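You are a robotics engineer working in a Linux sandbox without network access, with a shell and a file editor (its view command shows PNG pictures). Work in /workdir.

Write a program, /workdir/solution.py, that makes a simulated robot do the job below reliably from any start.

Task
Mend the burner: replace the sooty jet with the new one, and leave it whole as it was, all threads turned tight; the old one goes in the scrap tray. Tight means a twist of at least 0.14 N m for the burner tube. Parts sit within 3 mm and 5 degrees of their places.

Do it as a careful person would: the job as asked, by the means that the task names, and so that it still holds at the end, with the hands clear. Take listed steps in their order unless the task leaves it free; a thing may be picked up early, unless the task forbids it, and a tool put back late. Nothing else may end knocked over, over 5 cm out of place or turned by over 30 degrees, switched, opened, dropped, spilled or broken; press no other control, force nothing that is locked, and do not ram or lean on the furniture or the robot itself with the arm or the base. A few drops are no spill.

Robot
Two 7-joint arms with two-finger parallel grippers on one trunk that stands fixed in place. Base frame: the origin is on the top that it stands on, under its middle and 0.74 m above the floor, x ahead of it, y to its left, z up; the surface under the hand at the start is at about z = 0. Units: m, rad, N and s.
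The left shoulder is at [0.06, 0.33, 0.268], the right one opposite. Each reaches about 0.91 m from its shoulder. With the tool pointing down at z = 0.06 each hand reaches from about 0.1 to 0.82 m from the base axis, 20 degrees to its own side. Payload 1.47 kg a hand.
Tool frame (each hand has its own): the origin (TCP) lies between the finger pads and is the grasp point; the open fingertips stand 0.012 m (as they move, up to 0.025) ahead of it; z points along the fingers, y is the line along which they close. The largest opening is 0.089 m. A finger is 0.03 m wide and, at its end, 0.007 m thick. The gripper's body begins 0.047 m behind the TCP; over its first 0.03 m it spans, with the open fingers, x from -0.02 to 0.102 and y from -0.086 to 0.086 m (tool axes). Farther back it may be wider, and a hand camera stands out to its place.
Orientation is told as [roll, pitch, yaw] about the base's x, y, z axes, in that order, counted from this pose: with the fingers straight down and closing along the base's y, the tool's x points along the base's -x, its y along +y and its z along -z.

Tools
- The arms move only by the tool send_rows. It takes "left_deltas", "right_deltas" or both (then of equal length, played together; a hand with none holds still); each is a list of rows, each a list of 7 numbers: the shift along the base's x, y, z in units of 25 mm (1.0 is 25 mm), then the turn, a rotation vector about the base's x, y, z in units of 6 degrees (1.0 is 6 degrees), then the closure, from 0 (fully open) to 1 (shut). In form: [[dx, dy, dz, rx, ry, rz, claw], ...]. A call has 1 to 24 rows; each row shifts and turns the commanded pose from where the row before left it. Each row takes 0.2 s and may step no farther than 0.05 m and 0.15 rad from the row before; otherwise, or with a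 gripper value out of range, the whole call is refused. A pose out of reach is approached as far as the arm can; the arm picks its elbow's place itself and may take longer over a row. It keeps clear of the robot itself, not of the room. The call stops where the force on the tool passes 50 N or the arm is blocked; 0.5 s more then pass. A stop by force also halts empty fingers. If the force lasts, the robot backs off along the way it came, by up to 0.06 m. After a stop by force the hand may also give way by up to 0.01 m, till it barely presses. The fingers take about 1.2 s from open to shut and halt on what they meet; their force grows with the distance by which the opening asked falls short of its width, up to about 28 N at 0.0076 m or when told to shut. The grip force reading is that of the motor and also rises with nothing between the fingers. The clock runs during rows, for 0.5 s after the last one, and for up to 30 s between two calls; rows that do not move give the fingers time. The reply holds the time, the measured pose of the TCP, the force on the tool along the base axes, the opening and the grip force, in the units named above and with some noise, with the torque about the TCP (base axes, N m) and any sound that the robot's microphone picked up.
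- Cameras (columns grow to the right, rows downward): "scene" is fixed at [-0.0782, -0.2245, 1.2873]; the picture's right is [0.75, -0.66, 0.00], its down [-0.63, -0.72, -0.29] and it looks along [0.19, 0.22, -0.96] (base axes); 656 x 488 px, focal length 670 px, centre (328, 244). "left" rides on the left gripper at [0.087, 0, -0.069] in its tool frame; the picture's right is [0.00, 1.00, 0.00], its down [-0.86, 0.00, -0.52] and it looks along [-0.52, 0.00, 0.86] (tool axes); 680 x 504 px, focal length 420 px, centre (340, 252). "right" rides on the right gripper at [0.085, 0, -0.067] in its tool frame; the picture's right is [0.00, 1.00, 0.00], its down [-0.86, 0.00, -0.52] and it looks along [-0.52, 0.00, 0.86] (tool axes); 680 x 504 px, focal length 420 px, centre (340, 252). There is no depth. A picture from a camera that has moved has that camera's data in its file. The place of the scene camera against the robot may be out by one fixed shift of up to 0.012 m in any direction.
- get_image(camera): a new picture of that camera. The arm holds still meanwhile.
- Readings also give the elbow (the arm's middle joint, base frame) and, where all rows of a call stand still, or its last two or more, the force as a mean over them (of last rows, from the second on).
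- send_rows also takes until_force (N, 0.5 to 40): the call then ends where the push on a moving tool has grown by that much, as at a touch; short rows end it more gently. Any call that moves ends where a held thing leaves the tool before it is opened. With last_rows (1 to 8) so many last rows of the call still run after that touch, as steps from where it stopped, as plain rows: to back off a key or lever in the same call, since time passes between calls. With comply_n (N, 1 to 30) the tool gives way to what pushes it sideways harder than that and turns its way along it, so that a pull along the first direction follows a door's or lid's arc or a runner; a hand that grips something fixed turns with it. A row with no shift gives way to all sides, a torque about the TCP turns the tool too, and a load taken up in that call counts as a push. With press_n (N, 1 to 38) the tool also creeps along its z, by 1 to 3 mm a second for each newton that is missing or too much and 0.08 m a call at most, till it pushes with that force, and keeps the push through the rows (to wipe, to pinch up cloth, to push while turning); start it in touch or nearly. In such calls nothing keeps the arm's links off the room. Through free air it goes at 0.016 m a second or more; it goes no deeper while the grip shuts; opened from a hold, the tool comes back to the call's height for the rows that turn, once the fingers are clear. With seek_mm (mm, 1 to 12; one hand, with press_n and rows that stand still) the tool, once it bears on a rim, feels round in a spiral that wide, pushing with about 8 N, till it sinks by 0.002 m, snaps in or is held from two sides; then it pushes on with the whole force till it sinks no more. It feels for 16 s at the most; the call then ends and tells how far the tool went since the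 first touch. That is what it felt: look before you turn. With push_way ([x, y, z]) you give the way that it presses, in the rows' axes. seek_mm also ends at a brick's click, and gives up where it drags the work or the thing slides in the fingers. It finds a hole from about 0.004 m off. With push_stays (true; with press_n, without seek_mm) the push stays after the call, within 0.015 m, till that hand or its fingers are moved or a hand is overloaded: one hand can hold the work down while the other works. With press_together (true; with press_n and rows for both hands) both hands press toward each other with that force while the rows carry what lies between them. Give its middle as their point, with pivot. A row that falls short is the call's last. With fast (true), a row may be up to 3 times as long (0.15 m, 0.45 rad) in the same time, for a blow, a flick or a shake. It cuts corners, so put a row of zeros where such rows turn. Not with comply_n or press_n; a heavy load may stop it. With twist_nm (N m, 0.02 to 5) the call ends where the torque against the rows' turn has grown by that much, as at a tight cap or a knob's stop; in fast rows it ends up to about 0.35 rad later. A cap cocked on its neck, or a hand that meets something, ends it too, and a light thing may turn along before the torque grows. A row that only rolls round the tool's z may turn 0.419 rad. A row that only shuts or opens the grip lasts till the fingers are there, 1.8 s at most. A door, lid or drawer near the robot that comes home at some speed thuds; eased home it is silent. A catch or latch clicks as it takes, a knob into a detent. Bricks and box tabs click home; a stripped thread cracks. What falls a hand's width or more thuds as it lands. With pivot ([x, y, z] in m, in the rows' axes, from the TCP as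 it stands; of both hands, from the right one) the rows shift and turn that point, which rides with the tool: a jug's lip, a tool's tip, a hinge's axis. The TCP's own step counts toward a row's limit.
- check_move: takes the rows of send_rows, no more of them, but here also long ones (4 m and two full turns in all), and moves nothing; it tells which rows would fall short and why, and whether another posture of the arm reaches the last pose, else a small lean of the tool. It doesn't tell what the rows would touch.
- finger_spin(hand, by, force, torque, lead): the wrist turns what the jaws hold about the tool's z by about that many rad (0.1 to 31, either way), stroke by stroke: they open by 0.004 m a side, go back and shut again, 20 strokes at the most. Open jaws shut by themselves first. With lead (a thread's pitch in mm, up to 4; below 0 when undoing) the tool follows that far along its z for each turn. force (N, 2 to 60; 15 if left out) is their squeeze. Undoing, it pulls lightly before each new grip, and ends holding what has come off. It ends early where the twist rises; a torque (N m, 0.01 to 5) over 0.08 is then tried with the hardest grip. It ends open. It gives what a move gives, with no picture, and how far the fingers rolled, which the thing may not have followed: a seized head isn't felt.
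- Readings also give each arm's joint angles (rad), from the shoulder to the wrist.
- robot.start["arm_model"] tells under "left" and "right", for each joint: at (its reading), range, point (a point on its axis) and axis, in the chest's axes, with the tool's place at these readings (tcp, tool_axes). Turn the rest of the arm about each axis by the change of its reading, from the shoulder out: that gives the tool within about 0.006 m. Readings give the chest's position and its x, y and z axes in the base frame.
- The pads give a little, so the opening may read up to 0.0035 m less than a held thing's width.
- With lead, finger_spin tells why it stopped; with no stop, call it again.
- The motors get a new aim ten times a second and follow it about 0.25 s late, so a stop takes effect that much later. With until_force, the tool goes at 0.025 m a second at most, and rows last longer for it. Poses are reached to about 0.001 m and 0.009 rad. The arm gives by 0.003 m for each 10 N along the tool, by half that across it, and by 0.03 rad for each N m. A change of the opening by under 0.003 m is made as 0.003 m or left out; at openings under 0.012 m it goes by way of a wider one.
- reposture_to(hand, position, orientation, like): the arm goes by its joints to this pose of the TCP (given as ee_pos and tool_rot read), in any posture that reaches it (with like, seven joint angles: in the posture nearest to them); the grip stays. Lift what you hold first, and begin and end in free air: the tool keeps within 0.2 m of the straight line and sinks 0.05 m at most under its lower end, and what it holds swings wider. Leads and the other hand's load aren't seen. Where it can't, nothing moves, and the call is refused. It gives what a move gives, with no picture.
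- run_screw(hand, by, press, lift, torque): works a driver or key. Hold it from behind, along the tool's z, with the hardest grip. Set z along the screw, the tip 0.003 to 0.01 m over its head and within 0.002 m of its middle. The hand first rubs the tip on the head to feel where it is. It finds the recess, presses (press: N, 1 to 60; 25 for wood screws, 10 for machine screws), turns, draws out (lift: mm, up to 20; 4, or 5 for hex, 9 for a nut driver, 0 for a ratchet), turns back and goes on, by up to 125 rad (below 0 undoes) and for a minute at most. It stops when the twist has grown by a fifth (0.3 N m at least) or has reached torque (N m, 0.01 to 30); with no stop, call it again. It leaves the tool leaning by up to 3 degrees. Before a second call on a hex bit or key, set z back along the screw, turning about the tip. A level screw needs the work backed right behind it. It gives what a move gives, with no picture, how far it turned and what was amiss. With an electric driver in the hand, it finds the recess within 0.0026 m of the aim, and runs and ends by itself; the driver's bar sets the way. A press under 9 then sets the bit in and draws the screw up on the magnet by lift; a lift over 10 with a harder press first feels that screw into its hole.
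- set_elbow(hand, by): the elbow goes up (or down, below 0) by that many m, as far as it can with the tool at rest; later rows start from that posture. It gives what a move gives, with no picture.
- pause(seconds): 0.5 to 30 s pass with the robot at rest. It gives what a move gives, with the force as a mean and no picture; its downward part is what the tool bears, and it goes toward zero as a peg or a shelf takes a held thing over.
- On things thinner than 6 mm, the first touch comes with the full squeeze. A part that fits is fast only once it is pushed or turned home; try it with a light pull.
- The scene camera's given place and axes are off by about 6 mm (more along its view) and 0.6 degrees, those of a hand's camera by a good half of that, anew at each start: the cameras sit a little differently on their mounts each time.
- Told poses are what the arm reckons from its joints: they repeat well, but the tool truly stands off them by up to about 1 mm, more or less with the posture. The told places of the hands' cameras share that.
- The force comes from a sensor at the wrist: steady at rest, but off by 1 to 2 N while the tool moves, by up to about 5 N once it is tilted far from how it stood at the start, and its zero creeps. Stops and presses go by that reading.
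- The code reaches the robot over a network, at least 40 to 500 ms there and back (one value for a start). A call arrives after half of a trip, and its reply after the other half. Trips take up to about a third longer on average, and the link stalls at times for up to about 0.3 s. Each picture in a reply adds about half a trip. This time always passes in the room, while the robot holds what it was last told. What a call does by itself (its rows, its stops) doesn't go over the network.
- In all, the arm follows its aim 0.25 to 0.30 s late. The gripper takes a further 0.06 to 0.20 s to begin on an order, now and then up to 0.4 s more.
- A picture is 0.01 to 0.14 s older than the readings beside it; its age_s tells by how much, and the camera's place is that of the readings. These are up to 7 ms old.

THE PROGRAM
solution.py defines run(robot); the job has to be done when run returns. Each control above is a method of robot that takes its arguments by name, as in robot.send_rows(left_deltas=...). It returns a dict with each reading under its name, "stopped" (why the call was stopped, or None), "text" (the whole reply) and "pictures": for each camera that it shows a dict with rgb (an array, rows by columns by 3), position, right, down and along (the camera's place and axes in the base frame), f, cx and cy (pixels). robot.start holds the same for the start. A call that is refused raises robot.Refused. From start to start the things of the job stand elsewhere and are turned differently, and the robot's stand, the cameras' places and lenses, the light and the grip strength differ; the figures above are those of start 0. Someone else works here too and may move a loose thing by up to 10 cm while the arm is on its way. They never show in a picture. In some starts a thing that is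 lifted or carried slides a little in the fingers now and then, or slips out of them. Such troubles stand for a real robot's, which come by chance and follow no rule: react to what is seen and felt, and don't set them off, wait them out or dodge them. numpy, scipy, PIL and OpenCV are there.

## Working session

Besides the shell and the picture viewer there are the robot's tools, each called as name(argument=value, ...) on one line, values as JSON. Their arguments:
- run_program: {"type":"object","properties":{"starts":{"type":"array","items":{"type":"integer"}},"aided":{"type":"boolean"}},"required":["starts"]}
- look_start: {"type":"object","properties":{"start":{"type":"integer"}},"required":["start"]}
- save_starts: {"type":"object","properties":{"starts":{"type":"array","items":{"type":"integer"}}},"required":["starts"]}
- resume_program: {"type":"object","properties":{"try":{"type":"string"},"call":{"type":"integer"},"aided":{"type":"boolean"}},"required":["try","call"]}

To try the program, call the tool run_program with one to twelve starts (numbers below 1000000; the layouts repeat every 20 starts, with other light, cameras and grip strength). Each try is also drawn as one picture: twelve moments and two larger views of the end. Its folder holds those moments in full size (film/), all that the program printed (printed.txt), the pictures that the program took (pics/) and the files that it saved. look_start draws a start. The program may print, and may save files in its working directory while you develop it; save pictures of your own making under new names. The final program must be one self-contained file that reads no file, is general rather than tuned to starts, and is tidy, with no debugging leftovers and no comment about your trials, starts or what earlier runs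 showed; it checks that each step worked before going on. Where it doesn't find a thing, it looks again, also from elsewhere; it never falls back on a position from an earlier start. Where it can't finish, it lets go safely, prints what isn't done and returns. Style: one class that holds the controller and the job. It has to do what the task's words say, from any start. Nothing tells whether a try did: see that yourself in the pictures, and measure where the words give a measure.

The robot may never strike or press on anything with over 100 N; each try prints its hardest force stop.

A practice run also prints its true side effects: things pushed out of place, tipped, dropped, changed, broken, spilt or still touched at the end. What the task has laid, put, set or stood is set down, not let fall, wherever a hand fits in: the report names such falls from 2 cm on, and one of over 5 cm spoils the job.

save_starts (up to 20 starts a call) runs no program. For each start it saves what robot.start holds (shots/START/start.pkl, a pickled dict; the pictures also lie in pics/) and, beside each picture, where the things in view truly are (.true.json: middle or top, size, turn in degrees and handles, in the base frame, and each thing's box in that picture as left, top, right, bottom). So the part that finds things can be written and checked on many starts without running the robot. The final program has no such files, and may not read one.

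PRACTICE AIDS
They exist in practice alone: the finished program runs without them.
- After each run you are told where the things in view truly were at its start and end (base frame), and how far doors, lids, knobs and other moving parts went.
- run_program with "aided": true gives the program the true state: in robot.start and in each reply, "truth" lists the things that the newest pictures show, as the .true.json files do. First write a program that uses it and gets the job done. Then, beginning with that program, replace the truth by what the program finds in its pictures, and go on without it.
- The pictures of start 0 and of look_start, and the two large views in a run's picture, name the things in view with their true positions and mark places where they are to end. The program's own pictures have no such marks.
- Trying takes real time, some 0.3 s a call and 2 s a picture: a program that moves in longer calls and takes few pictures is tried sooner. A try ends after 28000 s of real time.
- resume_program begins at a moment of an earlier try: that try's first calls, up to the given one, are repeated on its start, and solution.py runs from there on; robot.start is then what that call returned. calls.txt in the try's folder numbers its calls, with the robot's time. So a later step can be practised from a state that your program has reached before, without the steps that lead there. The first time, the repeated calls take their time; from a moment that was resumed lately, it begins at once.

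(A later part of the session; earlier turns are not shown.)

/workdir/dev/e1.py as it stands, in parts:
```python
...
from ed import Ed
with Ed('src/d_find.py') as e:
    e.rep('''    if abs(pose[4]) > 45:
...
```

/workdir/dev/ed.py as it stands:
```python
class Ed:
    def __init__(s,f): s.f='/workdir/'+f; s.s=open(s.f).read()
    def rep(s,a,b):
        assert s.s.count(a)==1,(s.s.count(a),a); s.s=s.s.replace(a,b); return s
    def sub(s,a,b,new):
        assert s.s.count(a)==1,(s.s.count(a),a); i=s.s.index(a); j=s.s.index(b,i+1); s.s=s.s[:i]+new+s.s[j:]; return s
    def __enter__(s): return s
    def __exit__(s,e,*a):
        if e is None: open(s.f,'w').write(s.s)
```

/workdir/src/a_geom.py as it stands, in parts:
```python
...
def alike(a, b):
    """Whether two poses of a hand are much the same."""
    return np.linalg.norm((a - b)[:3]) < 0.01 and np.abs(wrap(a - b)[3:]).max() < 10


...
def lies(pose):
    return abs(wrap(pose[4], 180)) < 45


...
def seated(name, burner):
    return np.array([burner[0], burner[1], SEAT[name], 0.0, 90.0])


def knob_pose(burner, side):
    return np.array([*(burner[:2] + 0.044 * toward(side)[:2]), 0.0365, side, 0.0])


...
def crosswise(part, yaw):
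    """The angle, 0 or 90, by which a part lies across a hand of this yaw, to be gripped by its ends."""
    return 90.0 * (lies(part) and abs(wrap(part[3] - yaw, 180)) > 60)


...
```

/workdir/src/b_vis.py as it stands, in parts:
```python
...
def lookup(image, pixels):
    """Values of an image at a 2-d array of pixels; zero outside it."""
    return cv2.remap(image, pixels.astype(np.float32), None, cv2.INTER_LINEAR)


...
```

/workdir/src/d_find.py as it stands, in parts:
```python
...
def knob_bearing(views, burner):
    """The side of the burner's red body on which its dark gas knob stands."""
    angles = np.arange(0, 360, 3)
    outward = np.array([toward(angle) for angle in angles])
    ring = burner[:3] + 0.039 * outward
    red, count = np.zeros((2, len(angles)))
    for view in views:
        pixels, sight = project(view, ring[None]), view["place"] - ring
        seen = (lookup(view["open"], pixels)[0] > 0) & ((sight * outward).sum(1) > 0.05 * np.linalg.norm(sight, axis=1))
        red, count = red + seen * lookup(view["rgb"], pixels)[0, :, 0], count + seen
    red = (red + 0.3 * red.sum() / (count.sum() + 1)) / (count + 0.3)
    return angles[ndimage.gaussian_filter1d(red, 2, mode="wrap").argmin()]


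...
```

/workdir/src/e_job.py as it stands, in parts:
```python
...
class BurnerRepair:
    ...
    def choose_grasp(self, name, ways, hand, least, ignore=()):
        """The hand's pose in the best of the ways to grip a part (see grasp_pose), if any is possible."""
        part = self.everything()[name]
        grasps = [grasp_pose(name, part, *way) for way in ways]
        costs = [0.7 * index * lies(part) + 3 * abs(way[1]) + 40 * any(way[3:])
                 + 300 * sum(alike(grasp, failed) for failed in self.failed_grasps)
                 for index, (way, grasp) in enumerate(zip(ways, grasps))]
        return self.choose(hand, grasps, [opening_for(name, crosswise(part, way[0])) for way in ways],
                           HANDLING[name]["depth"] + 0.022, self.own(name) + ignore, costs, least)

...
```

```bash
cd /workdir; sed -n 580,850p src/e_job.py
```

```text
            if not self.pick(name, ways, "left", least=least):
                self.keep_way_free(name)
                for other in ("shield", "tube")[:2 - PARTS_BENEATH[name]]:
                    self.clear_away(other)
                raise Setback(f"neither hand gets at the {name}", name)
        hand = self.holder
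        if hand == "left":
            self.park("left")
        self.set_down([self.place_to_lay(min(wrap(self.grip[2] - 90 * (pitch > 45), 180), 55))])
        if hand == "left":
            self.park("left")
            self.confirm(name, self.look_at(name, self.parts[name], 1), span=0.014)

    def place_to_lay(self, tilt):
        """A (spot, yaw, tilt) at which to lay the held part for the slanted right hand, or else for the upright one."""
        name, hand = self.held, self.holder
        placements = [(spot, yaw, tilt) for spot in self.free_spots(HALF_LENGTH[name] + 0.008, 90) for yaw in YAWS]
        poses = [unwound(hand, self.resting(*placement)) for placement in placements]
        parts = [settled(name, carried(pose, self.grip)) for pose in poses]
        for slant, shift, least in ((45, HANDLING[name]["toward top"], 0.005), (0, 0.0, 0.014)):
            grasps = [unwound("right", grasp_pose(name, part, part[3], slant * lies(part), shift)) for part in parts]
            costs = [0.3 * index + 3 * max(abs(grasp[3] - neutral_yaw("right", grasp)) - 80, 0)
                     for index, grasp in enumerate(grasps)]
            for index in self.rank("right", grasps, HANDLING[name]["opening"], costs=costs, least=least)[:120]:
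                if (self.choose(hand, [poses[index]], self.open_for(name), 0.08, least=0.007) is not None
                        and self.reaches("right", HANDLING[name]["opening"], grasps[index])):
                    return placements[index]
        raise Setback(f"there is no room to lay the {name} anew")

    def stand_aside(self):
        """Stand the held part on a free spot near the burner, turning it as little as may be."""
        yaws = self.aim["right"][3] + np.array([0, 25, -25, 50, -50, 90, -90, 135, -135, 180])
        spots = self.free_spots(RADIUS[self.held], 16, [self.kept_free])
        self.set_down([(spot, yaw, self.grip[2] - 90) for spot in spots for yaw in yaws])

    def clear_away(self, name):
        """See to it that a part that has come off the burner is out of the way."""
        if not self.held and distance_to_part(self.kept_free, name, self.parts[name]) < 0.003:
            self.take_to_stand(name)
        if self.held:
            self.stand_aside()

    def let_go(self):
        """Lower the held part until it rests on something, and open the hand."""
        hand, name = self.holder, self.held
        lowest = np.vstack(placed(name, carried(self.aim[hand], self.grip)))[:, 2].min()
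        self.feel(hand, raised(self.aim[hand], -lowest - 0.002))
        if name not in self.fitted:
            self.parts[name] = carried(self.aim[hand], self.grip)
        self.release(hand, name)
        self.move(hand, raised(self.aim[hand], HANDLING[name]["depth"] + 0.022))

    def withdraw_left(self):
        """Open the left hand, back it off along its fingers and park it."""
        if self.held and self.holder == "left":
            self.let_go()
        if self.aim["left"][4] < -35:
            self.set_opening("left", FULL_OPENING)
            self.sync("left")
            back = max(0.15 - self.aim["left"][2], 0) / -self.aim_axes["left"][2, 2]
            self.move("left", self.aim["left"] - [*(back * self.aim_axes["left"][:, 2]), 0, 0])
        if apart(self.aim["left"], PARKED["left"]) > 0.02:
            self.back_out("left")
            self.park("left")

    def take_from_above(self, name):
        """Grip a standing shield or tube with an upright hand, standing it up first if it has fallen."""
        while not self.held or abs(self.grip[2] - 90) > 15:
            if self.held:
                self.stand_aside()
            self.take_to_stand(name)

    def line_up(self, yaws, hover):
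        """Hold the part upright over its seat in the burner; returns the hand's pose at the seat."""
        name = self.held

        def seat(yaw):
            return holding(self.grip, seated(name, self.parts["burner"]), yaw, self.grip[2] - 90)

        goal = self.choose("right", [seat(yaw) for yaw in yaws], HANDLING[name]["opening"], hover,
                           self.own("burner"), least=-0.005)
        if goal is None:
            raise Setback(f"the {name} cannot be brought over the burner")
        self.travel("right", raised(goal, hover))
        view, before = self.look(), self.parts["burner"]
        self.check_grip(view)
        view["load"] = placed(name, carried(self.aim["right"], self.grip))
        self.confirm("burner", [view])
        if abs(goal[4]) > 20:  # a camera that looks nearly level tells distance poorly
            self.parts["burner"][:3] -= (self.parts["burner"] - before)[:3] @ toward(goal[3]) * toward(goal[3])
        self.move("right", raised(seat(goal[3]), hover))
        return seat(goal[3])

    def regroup(self):
        """Bring the right hand to an easy pose beside the burner, from which other ways are open."""
        place = self.parts["burner"][:3] + [-0.03, -0.1, 0.24]
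        self.travel("right", np.array([*place, neutral_yaw("right", place), 0]))

    def park(self, hand):
        self.travel(hand, np.array(PARKED[hand], float))

    def straighten(self, hand):
        """Bring an arm whose wrist has turned over back to its usual posture, high above the table."""
        joints, start = np.degrees(self.state[f"{hand}_joint angles"]), self.aim[hand]
        if joints[5] > 0 and abs(joints[4]) < 50:
            return
        place = (in_the_open(start)[:2] + PARKED[hand][:2]) / 2
        yaw = start[3] + neutral_yaw(hand, place) - neutral_yaw(hand, start)
        self.follow(hand, self.route(hand, np.array([*place, 0.35, yaw, start[4]]), self.opening[hand]))
        parked = PARKED[hand][:3], [0, 0, np.radians(wrap(PARKED[hand][3]))], np.array(PARKED_JOINTS[hand])
        if self.aim[hand][2] > 0.27 and not self.reposture(hand, *parked):
            model = self.robot.start["arm_model"][hand]
            for joints in swing(model, np.array(self.state[f"{hand}_joint angles"]), parked[2]):
                self.reposture(hand, *tool_pose(model, joints), joints)
            self.reposture(hand, *parked)

    def reposture(self, hand, position, orientation, joints):
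        """Go by the joints to a pose, in the posture nearest to these angles; False if the arm finds no way."""
        try:
            self.state = self.robot.reposture_to(hand=hand, position=[*map(float, position)],
                                                 orientation=[*map(float, orientation)], like=[*map(float, joints)])
        except self.robot.Refused:
            return False
        self.sync(hand)
        return True

    # -- The steps of the job -------------------------------------------------------------------

    def survey(self):
        """Find the burner, true up the camera, map the table, and find the tray and the new jet."""
        self.room = self.heights = None
        self.opening["right"] = FULL_OPENING
        for hand in SHOULDERS:
            self.move(hand, raised(self.aim[hand], max(0.34 - self.aim[hand][2], 0)))
        self.park("left")
        views = self.look_over_table()
        self.grey, mount = table_colour(views), mount_from_fingertips(views)
        for view in views:
            correct_view(view, mount)
        found = [calibrate(views, place, mount) for place in self.coloured_places("burner", views, 0.04)]
        burner, mount, quality = max(found, key=lambda entry: entry[2], default=(None, None, 0))
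        self.note("survey", "burner", burner, quality, views)
        if quality < LEAST_QUALITY["burner"]:
            raise Setback("the burner was not found")
        self.parts = {"burner": burner}
        self.map_table(views, mount)
        close = self.look_at("burner", raised(burner, 0.05))
        views += close
        self.parts["burner"], mount, quality = calibrate(views, burner, mount)
        self.note("calibrated", "burner", self.parts["burner"], quality, views)
        if quality < LEAST_QUALITY["burner"]:
            raise Setback("the burner has moved")
        self.map_table(views, mount)
        self.knob = knob_bearing(views, self.parts["burner"])
        self.vanes = vane_bearing(close, seated("shield", self.parts["burner"]))
        for name in ("tray", "new jet"):
            poses = self.likely_poses(name, views)
            if not poses:
                raise Setback(f"the {name} was not found")
            self.parts[name] = poses[0]
        self.map_table(views, mount)

    def map_table(self, views, mount):
        """Work out how far each point over the table is from anything but the parts of the job."""
        self.mount = mount
        for view in views:
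            correct_view(view, mount)
        self.heights = carve_heights(views, self.grey)
        erase_parts(self.heights, self.parts)
        add_robot_stand(self.heights)
        solid = self.heights[..., None] > CELL * np.arange(LEVELS + 12)
        solid[:, np.flatnonzero((self.heights == 0).any(0))[-1]:] = False
        self.room = np.where(solid, CELL / 2 - ndimage.distance_transform_edt(solid, CELL),
                             ndimage.distance_transform_edt(~solid, CELL) - CELL / 2)

    def keep_free(self, pose, opening):
        """Note that a hand will have to be low at this pose later on, so that nothing is left there."""
        points = hand_points(opening) @ hand_axes(pose).T + pose[:3]
        self.kept_free = np.vstack([self.kept_free, points[points[:, 2] < 0.115]])

    def keep_way_free(self, name):
        """Keep room for the best way to take a loose part."""
        for hand, ways, least in (("right", self.ways_to_stand(name), 0.002),
                                  ("right", self.ways_to_lift(name), -0.006),
                                  ("left", self.ways_to_lift(name), -0.006)):
            grasp = self.choose_grasp(name, ways, hand, least, ("shield", "tube"))
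            if grasp is not None:
                self.keep_free(grasp, opening_for(name, crosswise(self.parts[name], grasp[3])))
                return

    def look_at_new_jet(self):
        """See how the new jet lies, and keep room for all that the hands will have to do low over the table."""
        if not self.recognise("new jet", self.parts["new jet"]):
            self.find("new jet")
        burner = self.parts["burner"]
        self.kept_free = np.vstack(placed("burner", burner))
        self.keep_way_free("new jet")
        inserting = [holding([-0.008, 0.024], seated("new jet", burner), yaw, -45) for yaw in (95, 115, 135)]
        self.keep_free(max(inserting, key=lambda pose: self.clearance([pose], 0.028, self.own("burner"))), 0.028)
        self.keep_free(np.array([*self.parts["tray"][:2], 0.04, 90, 0]), 0.028)
        self.keep_free(self.holding_down(self.holding_sides()[0]), FULL_OPENING)

    def holding_down(self, side, short=0.0):
        """The left hand's pose round the burner's body, coming from that side, or this far short of it."""
        middle = self.parts["burner"][:3] + 0.008 * toward(side) + 0.002 * UP
        return unwound("left", holding([0.015, 0.017 + short], middle, side + 180, -42))

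    def holding_sides(self):
        """The sides from which the left hand may come, the best first: clear, and with its arm not folded up."""
        def cost(side):
            pose = self.holding_down(side)
            room = self.clearance([pose], FULL_OPENING, self.own("burner"), hand="left")
            folded = max(0.21 - apart(pose[:3] - 0.247 * hand_axes(pose)[:, 2], SHOULDERS["left"]), 0)
            return abs(side - 85) + 5000 * (max(0.012 - room, 0) + folded) + 20 * self.setbacks * self.chance.random()

        return sorted(range(55, 126, 10), key=cost)

    def take_off_shield(self):
        if "shield" in self.fitted:
            if not self.pick("shield", [(yaw, 0) for yaw in YAWS]):
                raise Setback("the hand does not get at the shield")
            self.fitted.remove("shield")
        self.clear_away("shield")

    def roll_range(self):
        """The least and greatest yaw between which the hand can turn over the tube."""
        grasp = grasp_pose("tube", seated("tube", self.parts["burner"]), 0, 0)
        yaws = neutral_yaw("right", grasp) + np.arange(-132, 133, 12)
        clear = [self.clearance([grasp + [0, 0, 0, yaw, 0]], HANDLING["tube"]["opening"], self.own("burner")) > 0.004
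                 for yaw in yaws]
        labels, count = ndimage.label(clear)
        if not count:
            raise Setback("the hand does not get at the tube")
        return yaws[labels == np.bincount(labels)[1:].argmax() + 1][[0, -1]]

    def regrip_tube(self, yaw):
        """Take a new grip on the tube in the burner, at the start of a stroke."""
        self.release("right", "tube")
        self.roll(yaw - self.aim["right"][3])
        self.confirm("burner", [self.look()], span=0.004)
        self.move("right", grasp_pose("tube", seated("tube", self.parts["burner"]), yaw, 0))
        self.unloaded = self.state["right_wrist_force"][2]
        self.set_opening("right", 0.0)
        self.held = "tube"

    def loosen(self, yaw):
        """Turn the tube anticlockwise to this yaw; where it is stiff, press hard enough to keep the burner still."""
        for _ in range(12):
            rest = yaw - self.aim["right"][3]
            if rest < 3 or self.roll(rest, press_n=10, comply_n=2, twist_nm=0.3):
                return
            self.roll(min(yaw + 5 - self.aim["right"][3], 25), rate=5, press_n=20, comply_n=2)

    def lifts_free(self):
        """Whether the tube comes up alone, by what the wrist bears more than with an empty hand."""
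        start = self.aim["right"]
        for height in (0.006, 0.016):
            self.follow("right", [raised(start, height)], step=0.003)
            self.state = self.robot.pause(seconds=0.5)
            self.note("weight", None, None, self.unloaded - self.state["right_wrist_force"][2])
            if self.unloaded - self.state["right_wrist_force"][2] > 5.5:
                self.follow("right", [start], step=0.002)
                return False
        return True

    def take_off_tube(self):
        if "tube" in self.fitted:
            low, high = self.roll_range()
            if not self.held and not self.pick("tube", [(low, 0)]):
                raise Setback("the hand does not get at the tube")
            for _ in range(int(2 * THREAD_TURN / (high - low + 1)) + 3):
```

```bash
cd /workdir; cat src/a_geom.py
```

```text
"""Mend the bench burner: take off wind shield and tube, swap the jet, and put it together again.

Lengths are in metres and angles in degrees. The pose of a part is [x, y, z, heading, pitch]: its
middle, and the direction from its foot to its top (pitch 90 stands, 0 lies, -90 is upside down).
The pose of a hand is [x, y, z, yaw, tilt]: with a positive tilt it leans toward its yaw and
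carries its camera on top.
"""
import contextlib
import functools
import itertools

import cv2
import numpy as np
from scipy import ndimage
from scipy.optimize import least_squares
from scipy.spatial import cKDTree
from scipy.spatial.transform import Rotation

UP = np.array([0.0, 0.0, 1.0])
POINTING_DOWN = np.diag([-1.0, 1.0, -1.0])
FULL_OPENING = 0.0888
CAMERA = np.array([0.086, 0.0, -0.069])
SHOULDERS = {"left": np.array([0.06, 0.33]), "right": np.array([0.06, -0.33])}
SHOULDER_HEIGHT, UPPER_ARM, FOREARM, WRIST_RADIUS = 0.268, 0.298, 0.351, 0.05


# ---------------------------------------------------------------------------------------------
# Geometry

def wrap(angle, period=360.0):
    return (angle + period / 2) % period - period / 2


def toward(angle):
    return np.array([np.cos(np.radians(angle)), np.sin(np.radians(angle)), 0.0])


def unit(vector):
    return vector / (np.linalg.norm(vector) + 1e-9)


def bearing(vector):
    return np.degrees(np.arctan2(vector[1], vector[0]))


def apart(a, b):
    """Distance between two places as seen from above."""
    return np.hypot(a[0] - b[0], a[1] - b[1])


def alike(a, b):
    """Whether two poses of a hand are much the same."""
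    return np.linalg.norm((a - b)[:3]) < 0.01 and np.abs(wrap(a - b)[3:]).max() < 10


def hand_axes(pose):
    return Rotation.from_euler("yz", [pose[4], pose[3]], degrees=True).as_matrix() @ POINTING_DOWN


def part_axes(pose):
    side = toward(pose[3] + 90)
    axis = toward(pose[3]) * np.cos(np.radians(pose[4])) + UP * np.sin(np.radians(pose[4]))
    return np.column_stack([side, np.cross(axis, side), axis])


def turned(*profile, sides=36):
    """Corners of a convex body with the given (radius, height) profile in millimetres."""
    angles = np.linspace(0, 2 * np.pi, sides, endpoint=False)
    return np.vstack([np.column_stack([r * np.cos(angles), r * np.sin(angles), np.full(sides, z)])
                      for r, z in profile]) / 1000


def rounded_square(half, corner, height):
    centres = itertools.product((corner - half, half - corner), (corner - half, half - corner), [height])
    return np.vstack([turned((corner, 0), sides=16) + np.array(centre) / 1000 for centre in centres])


JET = [turned((2.9, -15), (3.9, -13.3), (3.9, -5)), turned((6.9, -5), (6.9, 8), sides=6), turned((5.3, 8), (1.8, 15))]

# Every part as convex pieces about its middle.
SHAPES = {
    "burner": [turned((49, -38), (51.7, -36.3), (51.7, -26.7)), turned((38.1, -20.5), (38.1, 16.7), (33, 20)),
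               turned((25.2, 25), (25.2, 25.2)), turned((10.7, 27), (10.7, 38))],
    "knob": [turned((7.7, -6), (7.7, 6))],
    "shield": [turned((27, -51), (27, 47)), turned((26.2, 47)), turned((26.2, -51))],
    "tube": [turned((14.5, -40), (15.5, -38.9), (15.5, -20)), turned((12.2, -20), (12.2, 24)),
             turned((14.1, 24), (14.1, 40.7))],
    "old jet": JET,
    "new jet": JET,
    "tray": [np.vstack([rounded_square(39, 5, -9), rounded_square(40.8, 7.5, 9)]), rounded_square(40, 8.5, 9)],
}
RADIUS = {name: max(np.hypot(*piece[:, :2].T).max() for piece in pieces) for name, pieces in SHAPES.items()}
HALF_LENGTH = {name: -np.vstack(pieces)[:, 2].min() for name, pieces in SHAPES.items()}

# Height of each part's middle over the table when it sits in the burner.
SEAT = {"shield": 0.109, "tube": 0.104, "old jet": 0.081, "new jet": 0.081}
PARTS_BENEATH = {"shield": 2, "tube": 1, "old jet": 0, "new jet": 0}
THREAD_TURN = 1080

# For each part: the opening that clears it, the widths it may read in the fingers, how far the
# fingertips reach down a standing part, and how far off its middle a slanted hand takes a lying one.
JET_HANDLING = {"opening": 0.028, "widths": (0.009, 0.0155), "depth": 0.016, "toward top": 0.004}
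HANDLING = {
    "shield": {"opening": 0.080, "widths": (0.049, 0.058), "depth": 0.046, "toward top": 0.022},
    "tube": {"opening": 0.046, "widths": (0.020, 0.034), "depth": 0.026, "toward top": 0.026},
    "old jet": JET_HANDLING,
    "new jet": JET_HANDLING,
}


def placed(name, pose):
    axes = part_axes(pose)
    return [piece @ axes.T + pose[:3] for piece in SHAPES[name]]


def lies(pose):
    return abs(wrap(pose[4], 180)) < 45


def standing(name, place, heading=0.0):
    return np.array([place[0], place[1], HALF_LENGTH[name], heading, 90.0])


def seated(name, burner):
    return np.array([burner[0], burner[1], SEAT[name], 0.0, 90.0])


def knob_pose(burner, side):
    return np.array([*(burner[:2] + 0.044 * toward(side)[:2]), 0.0365, side, 0.0])


def box(x0, x1, y0, y1, z0, z1, spacing=np.inf):
    """Points that fill a box; only its corners if no spacing is given."""
    lines = [np.linspace(a, b, max(2, int(abs(b - a) / spacing) + 2)) for a, b in ((x0, x1), (y0, y1), (z0, z1))]
    return np.array(list(itertools.product(*lines)))


def fingertip_reach(opening):
    """How far the fingertips stand ahead of the TCP; they swing on links 55 mm long."""
    return np.sqrt(0.055 ** 2 - (opening / 2 - 0.0089) ** 2) - 0.030


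def finger_pieces(opening, margin=0.0, spacing=np.inf):
    """The two fingers as boxes in the tool frame."""
    tip, inner, wide = fingertip_reach(opening), opening / 2 - margin, 0.015 + margin
    steps = ((0.007, tip - 0.015, tip + margin), (0.016, tip - 0.038, tip - 0.015), (0.040, -0.06, tip - 0.038))
    return [box(-wide, wide, side * inner, side * (opening / 2 + thick + margin), back, front, spacing)
            for side in (1, -1) for thick, back, front in steps]


@functools.lru_cache
def hand_points(opening):
    """Points that fill fingers, gripper and camera, in the tool frame."""
    knuckle = 0.062 + 0.27 * opening
    return np.vstack(finger_pieces(opening, spacing=0.012) + [
        box(-0.02, 0.02, -knuckle, knuckle, -0.09, -0.047, 0.025),
        box(-0.04, 0.04, -0.06, 0.06, -0.19, -0.065, 0.03),
        box(0.04, 0.11, -0.045, 0.045, -0.10, -0.045, 0.025)])


def highest_elbow(hand, wrist):
    shoulder = np.append(SHOULDERS[hand], SHOULDER_HEIGHT)
    span, outward = np.linalg.norm(wrist - shoulder), unit(wrist - shoulder)
    share = np.clip((UPPER_ARM ** 2 - FOREARM ** 2 + span ** 2) / (2 * span), -UPPER_ARM, UPPER_ARM)
    return shoulder + share * outward + np.sqrt(UPPER_ARM ** 2 - share ** 2) * unit(UP - outward[2] * outward)


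def wrist_middles(hand, pose):
    """Middles of the balls that cover the wrist, which stands off the tool's axis toward the raised elbow."""
    along = hand_axes(pose)[:, 2]
    wrist = flange = pose[:3] - 0.247 * along
    for _ in range(2):
        elbow = highest_elbow(hand, wrist)
        aside = 0.076 * unit(elbow - wrist - (elbow - wrist) @ along * along)
        wrist = flange + aside
    play = 0.45 * np.cross(along, aside)
    return np.array([flange + 0.03 * along, wrist, wrist + 0.08 * unit(elbow - wrist),
                     flange + 0.9 * aside + play, flange + 0.9 * aside - play])


def tool_pose(model, joints):
    """The position and orientation of the tool at these joint angles, by the arm's model."""
    place, axes = np.array(model["tcp"]), np.array(model["tool_axes"]).T
    for at, point, axis, angle in reversed(list(zip(model["at"], model["point"], model["axis"], joints))):
        turn = Rotation.from_rotvec(np.array(axis) * (angle - at)).as_matrix()
        place, axes = point + turn @ (place - point), turn @ axes
    return place + SHOULDER_HEIGHT * UP, Rotation.from_matrix(axes @ POINTING_DOWN).as_euler("xyz")


def swing(model, start, goal):
    """Postures between two sets of joint angles, the elbow unbent so far that the tool stays high and near."""
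    for lift in np.arange(0, 2, 0.2):
        postures = [start + share * (goal - start) - lift * np.sin(np.pi * share) * np.eye(7)[3]
                    for share in np.linspace(0, 1, 7)[1:-1]]
        places = np.array([tool_pose(model, joints)[0] for joints in postures])
        if places[:, 2].min() > 0.36 and places[:, 0].max() < 0.6:
            break
    return postures


def crowding(pose):
    """By how much wrist and camera come nearer to the robot's own columns than its arms allow."""
    wrist, camera = pose[:3] + np.array([[0, 0, -0.247], CAMERA]) @ hand_axes(pose).T
    columns = [(np.zeros(2), 0.09, 0.08)] + [(shoulder, 0.175, 0.14) for shoulder in SHOULDERS.values()]
    return sum(max(for_wrist - apart(wrist, column), for_camera - apart(camera, column), 0)
               for column, for_wrist, for_camera in columns)


def stretch(hand, pose):
    """By how much the wrist is farther from its shoulder than the arm goes with precision."""
    return max(np.linalg.norm(wrist_middles(hand, pose)[1] - [*SHOULDERS[hand], SHOULDER_HEIGHT]) - 0.58, 0)


def in_the_open(pose):
    """The pose, moved toward the middle of the table until the hand can turn without meeting the robot."""
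    for place in np.linspace(pose[:2], [0.28, 0.0], 21):
        if np.hypot(*place) > 0.15 and all(apart(place, shoulder) > 0.23 for shoulder in SHOULDERS.values()):
            break
    return np.array([*place, *pose[2:]])


def neutral_yaw(hand, place):
    """The yaw at which the wrist is in the middle of its range of roll."""
    return bearing(np.asarray(place)[:2] - SHOULDERS[hand]) + 180


def unwound(hand, pose):
    """The same pose, its yaw counted so that the wrist reaches it without passing its stop."""
    neutral = neutral_yaw(hand, pose)
    return np.array([*pose[:3], neutral + wrap(pose[3] - neutral), pose[4]])


def raised(pose, height):
    return np.asarray(pose, float) + [0, 0, height, 0, 0]


def interpolate(corners, step, turn):
    """Poses from the first corner (left out) to the last, at most this step and turn apart."""
    path = []
    for a, b in itertools.pairwise(corners):
        count = int(np.ceil(max(np.linalg.norm((b - a)[:3]) / step, np.linalg.norm((b - a)[3:]) / turn)))
        path += [a + (b - a) * (k + 1) / count for k in range(count)]
    return path or [corners[-1]]


def grasp_pose(name, part, yaw, tilt, shift=0.0, aside=0.0):
    """Where the hand grips a standing part by its upper end, or a lying one, shifted across the fingers.

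    With aside (-1 to 1) one or the other of the open fingers passes close by the part.
    """
    across = crosswise(part, yaw)
    axes, tip = hand_axes([0, 0, 0, yaw, tilt]), fingertip_reach(width_of(name, across))
    along = toward(yaw) if across else part_axes(part)[:, 2]
    if lies(part):
        lowest = part[:3] + along * shift - UP * min(RADIUS[name] - 0.002, 0.016)
        place = lowest - axes @ [-0.015 * np.clip(tilt / 30, -1, 1), 0, tip]
    else:
        place = part[:3] + along * np.sign(part[4]) * (HALF_LENGTH[name] - HANDLING[name]["depth"]) - axes[:, 2] * tip
    play = (opening_for(name, across) - width_of(name, across)) / 2 - 0.002
    return np.array([*(place + aside * play * axes[:, 1]), yaw, tilt])


def crosswise(part, yaw):
    """The angle, 0 or 90, by which a part lies across a hand of this yaw, to be gripped by its ends."""
    return 90.0 * (lies(part) and abs(wrap(part[3] - yaw, 180)) > 60)


def width_of(name, across):
    return 2 * (HALF_LENGTH[name] if across else RADIUS[name])


def opening_for(name, across):
    return min(HANDLING[name]["opening"] + width_of(name, across) - width_of(name, 0), FULL_OPENING)


def grip_of(pose, part):
    """How a part sits in a hand.

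    Its middle along the tool's x and z, its pitch with the hand upright, and its heading less the hand's yaw.
    """
    local, axis, across = (part[:3] - pose[:3]) @ hand_axes(pose), part_axes(part)[:, 2], crosswise(part, pose[3])
    pitch = np.degrees(np.arctan2(axis[2], axis @ toward(pose[3] + across)))
    return np.array([local[0], local[2], pitch + pose[4] * (not across), across])


def carried(pose, grip):
    """The pose of a part that a hand holds."""
    middle = pose[:3] + hand_axes(pose) @ [grip[0], 0, grip[1]]
    return np.array([*middle, pose[3] + grip[3], grip[2] - pose[4] * (not grip[3])])


def holding(grip, middle, yaw, tilt):
    """The pose of a hand that holds its part's middle at the given point."""
    return np.array([*(middle[:3] - hand_axes([0, 0, 0, yaw, tilt]) @ [grip[0], 0, grip[1]]), yaw, tilt])


def aiming(point, distance, yaw, tilt):
    """The pose of a hand whose camera sees the point a little above the middle of its picture."""
    sight = np.array([-0.62, 0, 0.785])
    return np.array([*(point[:3] - hand_axes([0, 0, 0, yaw, tilt]) @ (CAMERA + distance * sight)), yaw, tilt])


def distance_to_part(points, name, pose):
    """How near the points come to a part, its pieces taken as cylinders; to the tray from outside or inside."""
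    local = (points - pose[:3]) @ part_axes(pose)
    if name == "tray":
        outside, over = np.abs(local[:, :2]).max(1) - 0.0395, local[:, 2] - HALF_LENGTH[name]
        return max(np.maximum(side * outside - 0.0015, over).min() for side in (1, -1))
    radial, least = np.hypot(local[:, 0], local[:, 1]), np.inf
    for piece in SHAPES[name]:
        beside = radial - np.hypot(piece[:, 0], piece[:, 1]).max()
        beyond = np.maximum(local[:, 2] - piece[:, 2].max(), piece[:, 2].min() - local[:, 2])
        least = min(least, np.where((beside > 0) & (beyond > 0), np.hypot(beside, beyond),
                                    np.maximum(beside, beyond)).min())
    return least
```

```bash
cd /workdir; cat > /tmp/fix.py <<'EOF'
import sys; sys.path.insert(0,'dev')
from ed import Ed
with Ed('src/e_job.py') as e:
    e.rep('''        burner = self.parts["burner"]
        return {**self.parts, "knob": knob_pose(burner, self.knob), **{name: seated(name, burner) for name in self.fitted}}
''','''        burner = self.parts["burner"]
        fitted = {name: seated(name, burner) for name in self.fitted}
        return {**self.parts, "knob": knob_pose(burner, self.knob), **fitted}
''')
    e.rep('''        costs = [0.7 * index * lies(part) + 3 * abs(way[1]) + 40 * any(way[3:])
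                 + 300 * sum(alike(grasp, failed) for failed in self.failed_grasps)
''','''        costs = [0.7 * index * lies(part) + 3 * abs(way[1]) + 40 * any(way[3:])
                 + 600 * (name == "tube" and crosswise(part, way[0]) > 0)  # its ends give the pads little to hold
                 + 300 * sum(alike(grasp, failed) for failed in self.failed_grasps)
''')
with Ed('src/d_find.py') as e:
    e.rep('''        seen = (lookup(view["open"], pixels)[0] > 0) & ((sight * outward).sum(1) > 0.05 * np.linalg.norm(sight, axis=1))
''','''        facing = (sight * outward).sum(1) > 0.05 * np.linalg.norm(sight, axis=1)
        seen = facing & (lookup(view["open"], pixels)[0] > 0)
''')
EOF
python /tmp/fix.py; ls runs 2>/dev/null | tail -5; ls; cat dev/t281.py; cat dev/b.sh
```

```text
088_start270
088_start273
088_start274
088_start289
088_start292
__pycache__
dev
pics
runs
shots
solution.py
src
start0
import sys,pickle,glob,time
exec(''.join(open(f).read() for f in sorted(glob.glob('/workdir/src/[a-e]_*.py'))))
np.set_printoptions(suppress=True, precision=1, linewidth=200)
def load(p):
    c=dict(p['cam']); c['rgb']=cv2.imdecode(c['rgb'],1)
    v=make_view(c,p['mount'],(p['pos'],p['rot']))
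    return blocked(v,[q@p['rot'].T+p['pos'] for q in finger_pieces(p['opening'],0.002)])
def crop(v,name,pose,r=60):
    im=np.ascontiguousarray(np.clip(v['rgb'],0,255).astype(np.uint8)[...,::-1]); c=project(v,pose[:3]).astype(int); k=3
    im=cv2.copyMakeBorder(im,r,r,r,r,0)[c[1]:c[1]+2*r,c[0]:c[0]+2*r]; im=cv2.resize(np.clip(im*1.6,0,255).astype(np.uint8),None,fx=k,fy=k)
    pcs=placed(name,pose); st,_=outline(v,pcs,2)
    for x in (project(v,station_points(st,pcs))-c+r+.5)*k: cv2.circle(im,tuple(x.astype(int)),1,(0,255,0),-1)
    return im
if __name__=='__main__':
    d=pickle.load(open('runs/082_start281/data.pkl','rb')); out=[]
    for a in ((0,1),(3,4),(35,36),(38,39),(76,77)):
        V=[load(d['pics'][i]) for i in a]; t=time.time()
        b,q=match_burner(V,d['parts']['burner'],'old jet',0.01)
        pose,q=match_on_burner(V,d['grey'],'old jet',b); print(a,pose*[1e3,1e3,1e3,1,1],round(q,2),round(colour_contrast(V,d['grey'],'old jet',pose),2),round(time.time()-t,1))
        out.append(np.vstack([crop(v,'old jet',pose,40) for v in V]))
    cv2.imwrite('pics/x.png',np.hstack(out))
#!/bin/bash
# build solution.py with the development hook; extra lines from $1
cd /workdir; cat src/[a-e]_*.py dev/hook.py > solution.py; echo "$1" >> solution.py; python -c "import ast;ast.parse(open('solution.py').read())"
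```

```bash
cd /workdir; for s in 261 274; do echo == $s; ls runs/088_start$s; grep -n -E "find|likely|Setback|askew" runs/088_start$s/log.txt | sed -n 1,30p | cut -c1-260; done; cat dev/hook.py | head -70; nproc
```

```text
== 261
calls.txt
data.pkl
film
film.png
log.txt
pics
printed.txt
solution.py
state_look_at_new_jet.pkl
state_scrap_old_jet.pkl
state_survey.pkl
state_take_off_shield.pkl
state_take_off_tube.pkl
30:  40.6 # likely tray [264. 205.   9.  -0.  90.] 0.65; [264. 183.   9.  -0.  90.] 0.23;
38:  59.3 # find new jet [341.4 -51.5   6.  126.8   0. ] q=0.91 err [-1.6 -0.5  0. ] y-127 t90
76: 109.0 # askew shield [335.2  54.1 113.   60.   78. ] q=0.18 err [ -3.8 -20.9 -39. ] y-36 t45
93: 131.4 # likely shield [645. 342.  27. 106.   0.] 0.17; [275. 197.  30.   0.   0.] 0.24;
99: 145.8 # find shield [268.1 204.2  30.   90.1   0. ] q=0.31 err [ -70.9  129.2 -122. ] y-36 t45
108: 145.8 # find shield [637.5 334.4  27.    0.    0. ] q=0.00 err [ 298.5  259.4 -125. ] y-36 t45
125: 173.1 # likely shield [646. 341.  27. 106.   0.] 0.15; [271. 197.  30. 181.   0.] 0.25;
131: 188.1 # find shield [267.9 204.4  30.   90.3   0. ] q=0.29 err [ -71.1  129.4 -122. ] y-36 t45
138: 188.1 # find shield [637.5 333.1  27.    0.    0. ] q=0.00 err [ 298.5  258.1 -125. ] y-36 t45
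156: 217.3 # likely shield [643. 381.  27. 313.   0.] 0.12; [271. 199.  30. 181.   0.] 0.26;
163: 232.8 # find shield [267.7 204.2  30.   90.    0. ] q=0.31 err [ -71.3  129.2 -122. ] y-36 t45
174: 232.8 # find shield [634.7 373.3  27.    0.    0. ] q=0.00 err [ 295.7  298.3 -125. ] y-36 t45
180: 244.1 # askew shield [336.3  52.8 113.   60.   84. ] q=0.60 err [-1.7 -1.2  0. ] y-58 t5
227: 305.9 # likely shield [248. 204.  27.  79.   0.] 0.29; [643. 353.  27. 284.   0.] 0.19; [247. 197.  30. 260.   0.] 0.36;
233: 320.7 # find shield [241.7 199.   30.  252.5   0. ] q=0.23 err [ -6.3   1.  -10. ] y13 t101
238: 328.9 # find shield [247.9 202.2  30.   88.3   0. ] q=0.27 err [ -0.1   4.2 -10. ] y13 t101
247: 328.9 # find shield [634.7 345.5  27.    0.    0. ] q=0.00 err [386.7 147.5 -13. ] y13 t101
264: 356.7 # likely shield [245. 197.  27.  77.   0.] 0.27; [643. 354.  27. 283.   0.] 0.15; [246. 198.  30. 258.   0.] 0.31;
271: 371.3 # find shield [244.8 198.8  35.3  79.8  -6. ] q=0.40 err [-3.2  0.8 -4.7] y13 t101
386: 553.8 # askew tube [314.5  49.6 110.  161.2  58.1] q=0.22 err [-53.5  66.6  70. ] y-88 t140
404: 577.5 # likely tube [357. -13.  16. 313.   0.] 0.30; [630. 390.  16.   4.   0.] 0.24; [292. 204.  16.  88.   0.] 0.29; [265. 178.  19. 181.   0.] 0.27;
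410: 593.0 # find tube [364.5 -11.5  15.5 301.2   0. ] q=0.25 err [ -3.5   5.5 -24.5] y-88 t140
416: 603.4 # find tube [291.7 203.3  18.5  90.9   0. ] q=0.23 err [-76.3 220.3 -21.5] y-88 t140
422: 612.1 # find tube [261.5 177.9  18.5  -1.3   0. ] q=0.27 err [-106.5  194.9  -21.5] y-88 t140
440: 635.2 # likely tube [353.  -4.  40.   0.  90.] 0.29; [630. 390.  16. 182.   0.] 0.26; [292. 205.  16.  89.   0.] 0.27; [265. 178.  19. 181.   0.] 0.26;
446: 651.8 # find tube [351.    4.1  40.    0.   90. ] q=0.35 err [-17.   21.1   0. ] y-88 t140
452: 661.7 # find tube [290.  202.3  18.5  88.3   0. ] q=0.29 err [-78.  219.3 -21.5] y-88 t140
457: 669.5 # find tube [265.  179.9  18.5  -2.6   0. ] q=0.23 err [-103.   196.9  -21.5] y-88 t140
475: 690.5 # likely tube [356. -11.  16. 313.   0.] 0.31; [631. 390.  16. 183.   0.] 0.27; [292. 205.  16. 269.   0.] 0.28; [265. 178.  19. 181.   0.] 0.27;
481: 706.4 # find tube [346.6 -20.3  15.5 154.5   0. ] q=0.22 err [-21.4  -3.3 -24.5] y-88 t140
== 274
calls.txt
data.pkl
film
film.png
log.txt
pics
printed.txt
solution.py
state_look_at_new_jet.pkl
state_scrap_old_jet.pkl
state_survey.pkl
state_take_off_shield.pkl
state_take_off_tube.pkl
30:  47.2 # likely tray [266. 254.   9.  -0.  90.] 0.60; [259. 254.   9.  -0.  90.] 0.44;
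38:  66.9 # find new jet [118.6  -2.4   6.  325.    0. ] q=0.89 err [-0.4 -0.4  0. ] y72 t90
116: 182.3 # likely shield [272. 148.  27.  59.   0.] 0.60; [277. 242.  30.   0.   0.] 0.29;
122: 199.6 # find shield [271.1 148.   27.   59.1   0. ] q=0.51 err [ 0.1 -1.  -1. ] y-31 t90
209: 332.5 # askew tube [328.9 108.7 111.1  97.   57.6] q=0.24 err [-91.1  25.7  95.1] y-162 t92
227: 358.4 # likely tube [440. 466.  16. 181.   0.] 0.15; [421.  81.  16. 127.   0.] 0.57; [293. 254.  16. 271.   0.] 0.27; [266. 228.  19.  -1.   0.] 0.29;
233: 376.0 # find tube [421.9  83.   15.5 122.4   0. ] q=0.41 err [ 1.9  0.  -0.5] y-162 t92
238: 386.9 # find tube [266.3 228.8  18.5 181.2   0. ] q=0.21 err [-153.7  145.8    2.5] y-162 t92
246: 399.6 # find tube [291.1 250.6  18.5  89.4   0. ] q=0.30 err [-128.9  167.6    2.5] y-162 t92
264: 425.6 # likely tube [445. 466.  16.  -1.   0.] 0.15; [421.  82.  16. 126.   0.] 0.55; [293. 255.  16. 269.   0.] 0.30; [293. 254.  19.  89.   0.] 0.29;
272: 447.1 # find tube [422.2  83.   15.5 122.3   0. ] q=0.42 err [ 2.2 -0.  -0.5] y-162 t92
326: 541.1 # askew tube [307.6 120.6 110.5 138.2  25.1] q=0.23 err [109.6 -13.4  76.5] y4 t124
347: 571.4 # likely tube [445. 466.  16.  -1.   0.] 0.14; [201. 136.  16. 152.   0.] 0.29; [293. 255.  16.  90.   0.] 0.30; [ 383. -393.   16.   90.    0.] 0.28; [266. 229.  19.  -1.   0.] 0.27;
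354: 592.2 # find tube [290.8 256.4  18.5  88.3   0. ] q=0.29 err [ 92.8 122.4 -15.5] y4 t124
360: 603.7 # find tube [199.1 132.2  31.8 496.4 -24. ] q=0.35 err [ 1.1 -1.8 -2.2] y4 t124
363: 610.2 # find tube [ 375.1 -392.4   15.5   92.3    0. ] q=0.25 err [ 177.1 -526.4  -18.5] y4 t124
381: 637.3 # likely tube [444. 466.  16.  -1.   0.] 0.14; [199. 129.  16. 133.   0.] 0.27; [ 382. -392.   16.  271.    0.] 0.27; [293. 256.  16. 268.   0.] 0.29; [267. 229.  19. 181.   0.] 0.28;
388: 659.7 # find tube [289.2 254.6  18.5  88.9   0. ] q=0.25 err [ 91.2 120.6 -15.5] y4 t124
393: 668.4 # find tube [272.6 230.7  18.5 180.2   0. ] q=0.21 err [ 74.6  96.7 -15.5] y4 t124
399: 678.9 # find tube [198.1 129.8  27.9 137.3 -18. ] q=0.33 err [ 0.1 -4.2 -6.1] y4 t124
418: 705.0 # likely tube [470. 466.  16. 181.   0.] 0.14; [197. 139.  16. 330.   0.] 0.28; [ 384. -362.   16.  284.    0.] 0.27; [293. 255.  16.  90.   0.] 0.30; [267. 229.  19. 181.   0.] 0.28;
425: 726.2 # find tube [290.2 263.4  18.5 269.6   0. ] q=0.21 err [ 92.2 129.4 -15.5] y4 t124
431: 736.1 # find tube [266.6 230.8  18.5  -2.1   0. ] q=0.22 err [ 68.6  96.8 -15.5] y4 t124
437: 746.8 # find tube [195.  132.8  15.5 119.7   0. ] q=0.23 err [ -3.   -1.2 -18.5] y4 t124
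443: 756.2 # askew tube [321.7 108.6 110.6 140.4  49.6] q=0.21 err [123.7 -25.4  76.6] y4 t124
463: 786.7 # likely tube [470. 466.  16. 181.   0.] 0.15; [205. 140.  16. 163.   0.] 0.24; [293. 256.  16. 268.   0.] 0.31; [293. 255.  19.  88.   0.] 0.28;
470: 806.9 # find tube [290.6 259.3  18.5 270.2   0. ] q=0.29 err [ 92.6 125.3 -15.5] y4 t124
476: 817.5 # find tube [289.3 255.4  18.5 270.    0. ] q=0.25 err [ 91.3 121.4 -15.5] y4 t124
481: 827.6 # find tube [198.9 132.6  31.8 136.1 -24. ] q=0.35 err [ 0.9 -1.4 -2.2] y4 t124
499: 854.3 # likely tube [200. 136.  16. 152.   0.] 0.29; [293. 257.  16. 269.   0.] 0.30; [293. 255.  19.  88.   0.] 0.28;


# ---- development hook
import pickle, time, traceback
np.set_printoptions(suppress=True, precision=1, linewidth=200)
TN = {"shield": "wind shield", "tube": "burner tube", "old jet": "sooty jet", "new jet": "new jet", "burner": "bench burner", "tray": "scrap tray"}
class Tap:
    def __init__(s, r): s.r = r; s.start = r.start; s.Refused = r.Refused; s.truth = {}; s.log = []; s.pics = []; s.t = 0; s.n = 0; s.job = None
    def __getattr__(s, n):
        def f(**k):
            o = getattr(s.r, n)(**k); s.t = o.get('time_s', s.t); s.n += 1
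            for t in o.get('truth', []):
                if 'centre' in t: s.truth[t['name']] = t
            if n == 'get_image':
                c = dict(o['pictures']['right']); c['rgb'] = cv2.imencode('.png', c['rgb'])[1]; j = s.job
                s.pics.append(dict(cam=c, truth=o.get('truth', []), pos=j.measured('right')[0][:3], rot=j.measured('right')[1], opening=j.state['right_opening'], mount=j.mount.copy(), held=j.held, grip=j.grip, fitted=list(j.fitted), parts=dict(j.parts), t=s.t))
                s.say(f'pic {len(s.pics)-1}')
            elif n == 'check_move':
                if 'every row' not in o['text']: s.say('check: ' + o['text'][:150])
            else:
                h = 'left' if 'left_deltas' in k or k.get('hand') == 'left' else 'right'; x = [l for l in o['text'].split('\n') if not l.startswith(('left_', 'right_', 'time_s', 'chest', 'right joints', 'left joints'))]
                s.say(f"{h[0]} n{len(k.get(h+'_deltas',[]))} {({a:b for a,b in k.items() if 'deltas' not in a and a!='push_way'}) or ''} p={np.array(o[h+'_ee_pos'])*1000} r={np.degrees(o[h+'_tool_rot'])} F={o[h+'_wrist_force']} Tz={o[h+'_ft_torque'][2]} op={o[h+'_opening']*1000:.1f} q={np.round(np.degrees(o[h+'_joint angles'])).astype(int)} el={o[h+'_elbow'][2]*1000:.0f} " + ' | '.join(x)[:160])
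            return o
        return f
    def say(s, x): s.log.append(f'{s.t:6.1f} {x}')
class Dev(BurnerRepair):
    def err(s, name, pose):
        t = s.robot.truth.get(TN.get(name))
        if t is None or pose is None: return ''
        return f"err {(pose[:3]-t['centre'])*1000} y{t['yaw']:.0f} t{t['tilt']}"
    def note(s, what, name=None, pose=None, q=0, views=None, before=None):
        K = [1e3,1e3,1e3,1,1]
        if what == 'torques': s.robot.say(f'# torques {name}'); return
        if what == 'ends': s.robot.say(f'# ends {name} ' + ' '.join(f'{p*K} {e:.2f};' for p, e in zip(pose, q))); return
        if what == 'peaks': s.robot.say(f'# peaks {name} ' + ' '.join(f'{np.round(p[:2]*1000)} {e:.2f};' for p, e in pose)); return
        if what == 'likely': s.robot.say(f'# likely {name} ' + ' '.join(f'{np.round(p*K)} {e:.2f};' for p, e in pose)); return
        s.robot.say(f"# {what} {name} {None if pose is None else pose*K} q={q:.2f} {s.err(name,pose)}" + ('' if before is None else f' BEFORE {s.err(name,before)}'))
    def attempt(s, step, part):
        global RESUME
        if RESUME:
            if step.__name__ != RESUME[1]: return True
            d = pickle.load(open(f'/workdir/runs/{RESUME[0]}/state_{RESUME[1]}.pkl', 'rb')); s.robot.n = d.pop('n'); s.__dict__.update(d); RESUME = None
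            if d['room'] is not None: s.room = d['room'].astype(float)
        s.robot.say(f'## {step.__name__} call {s.robot.n}')
        d = {k: v for k, v in s.__dict__.items() if k != 'robot'}; d['state'] = {k: v for k, v in s.state.items() if k != 'pictures'}
        if s.room is not None: d['room'] = s.room.astype(np.float16)
        pickle.dump({**d, 'n': s.robot.n}, open(f'state_{step.__name__}.pkl', 'wb'))
        if step.__name__ == STOP: raise KeyboardInterrupt
        def wrapped():
            try: return step()
            except Setback as e: s.robot.say(f'#! {e}'); raise
        return super().attempt(wrapped, part)
    def travel(s, hand, goal):
        s.loose = CHAOS and s.held and s.holder == hand and s.held not in s.fitted and s.drops.count(s.held) < DROPS and RNG.random() < CHAOS
        try: return super().travel(hand, goal)
        finally: s.loose = False
    loose, drops = False, []
    def clear_away(s, name):
        if CHAOS and not s.held and lies(s.parts[name]): s.take_to_stand(name)
        super().clear_away(name)
    def send(s, hand, rows, **o):
        if s.loose and len(rows) > 3:
            k = RNG.integers(1, len(rows)); s.loose = False; s.drops = s.drops + [s.held]; s.robot.say(f'#! CHAOS drops {s.held}'); print('chaos', s.held)
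            w = 1 - min(s.state[hand + '_opening'] + 0.012, FULL_OPENING) / FULL_OPENING
            rows = rows[:k] + [r[:6] + [w] for r in rows[k:k + 3]] + [[0] * 6 + [w]] * max(0, k + 3 - len(rows))
            s.robot.send_rows(**{hand + '_deltas': rows[:24]}, **o); s.sync(hand); rows, o = [s.row(hand)], {}
            ran = super().send(hand, rows); s.sync(hand); return False
        return super().send(hand, rows, **o)
    def find(s, name, *a):
        try: return super().find(name, *a)
2
```

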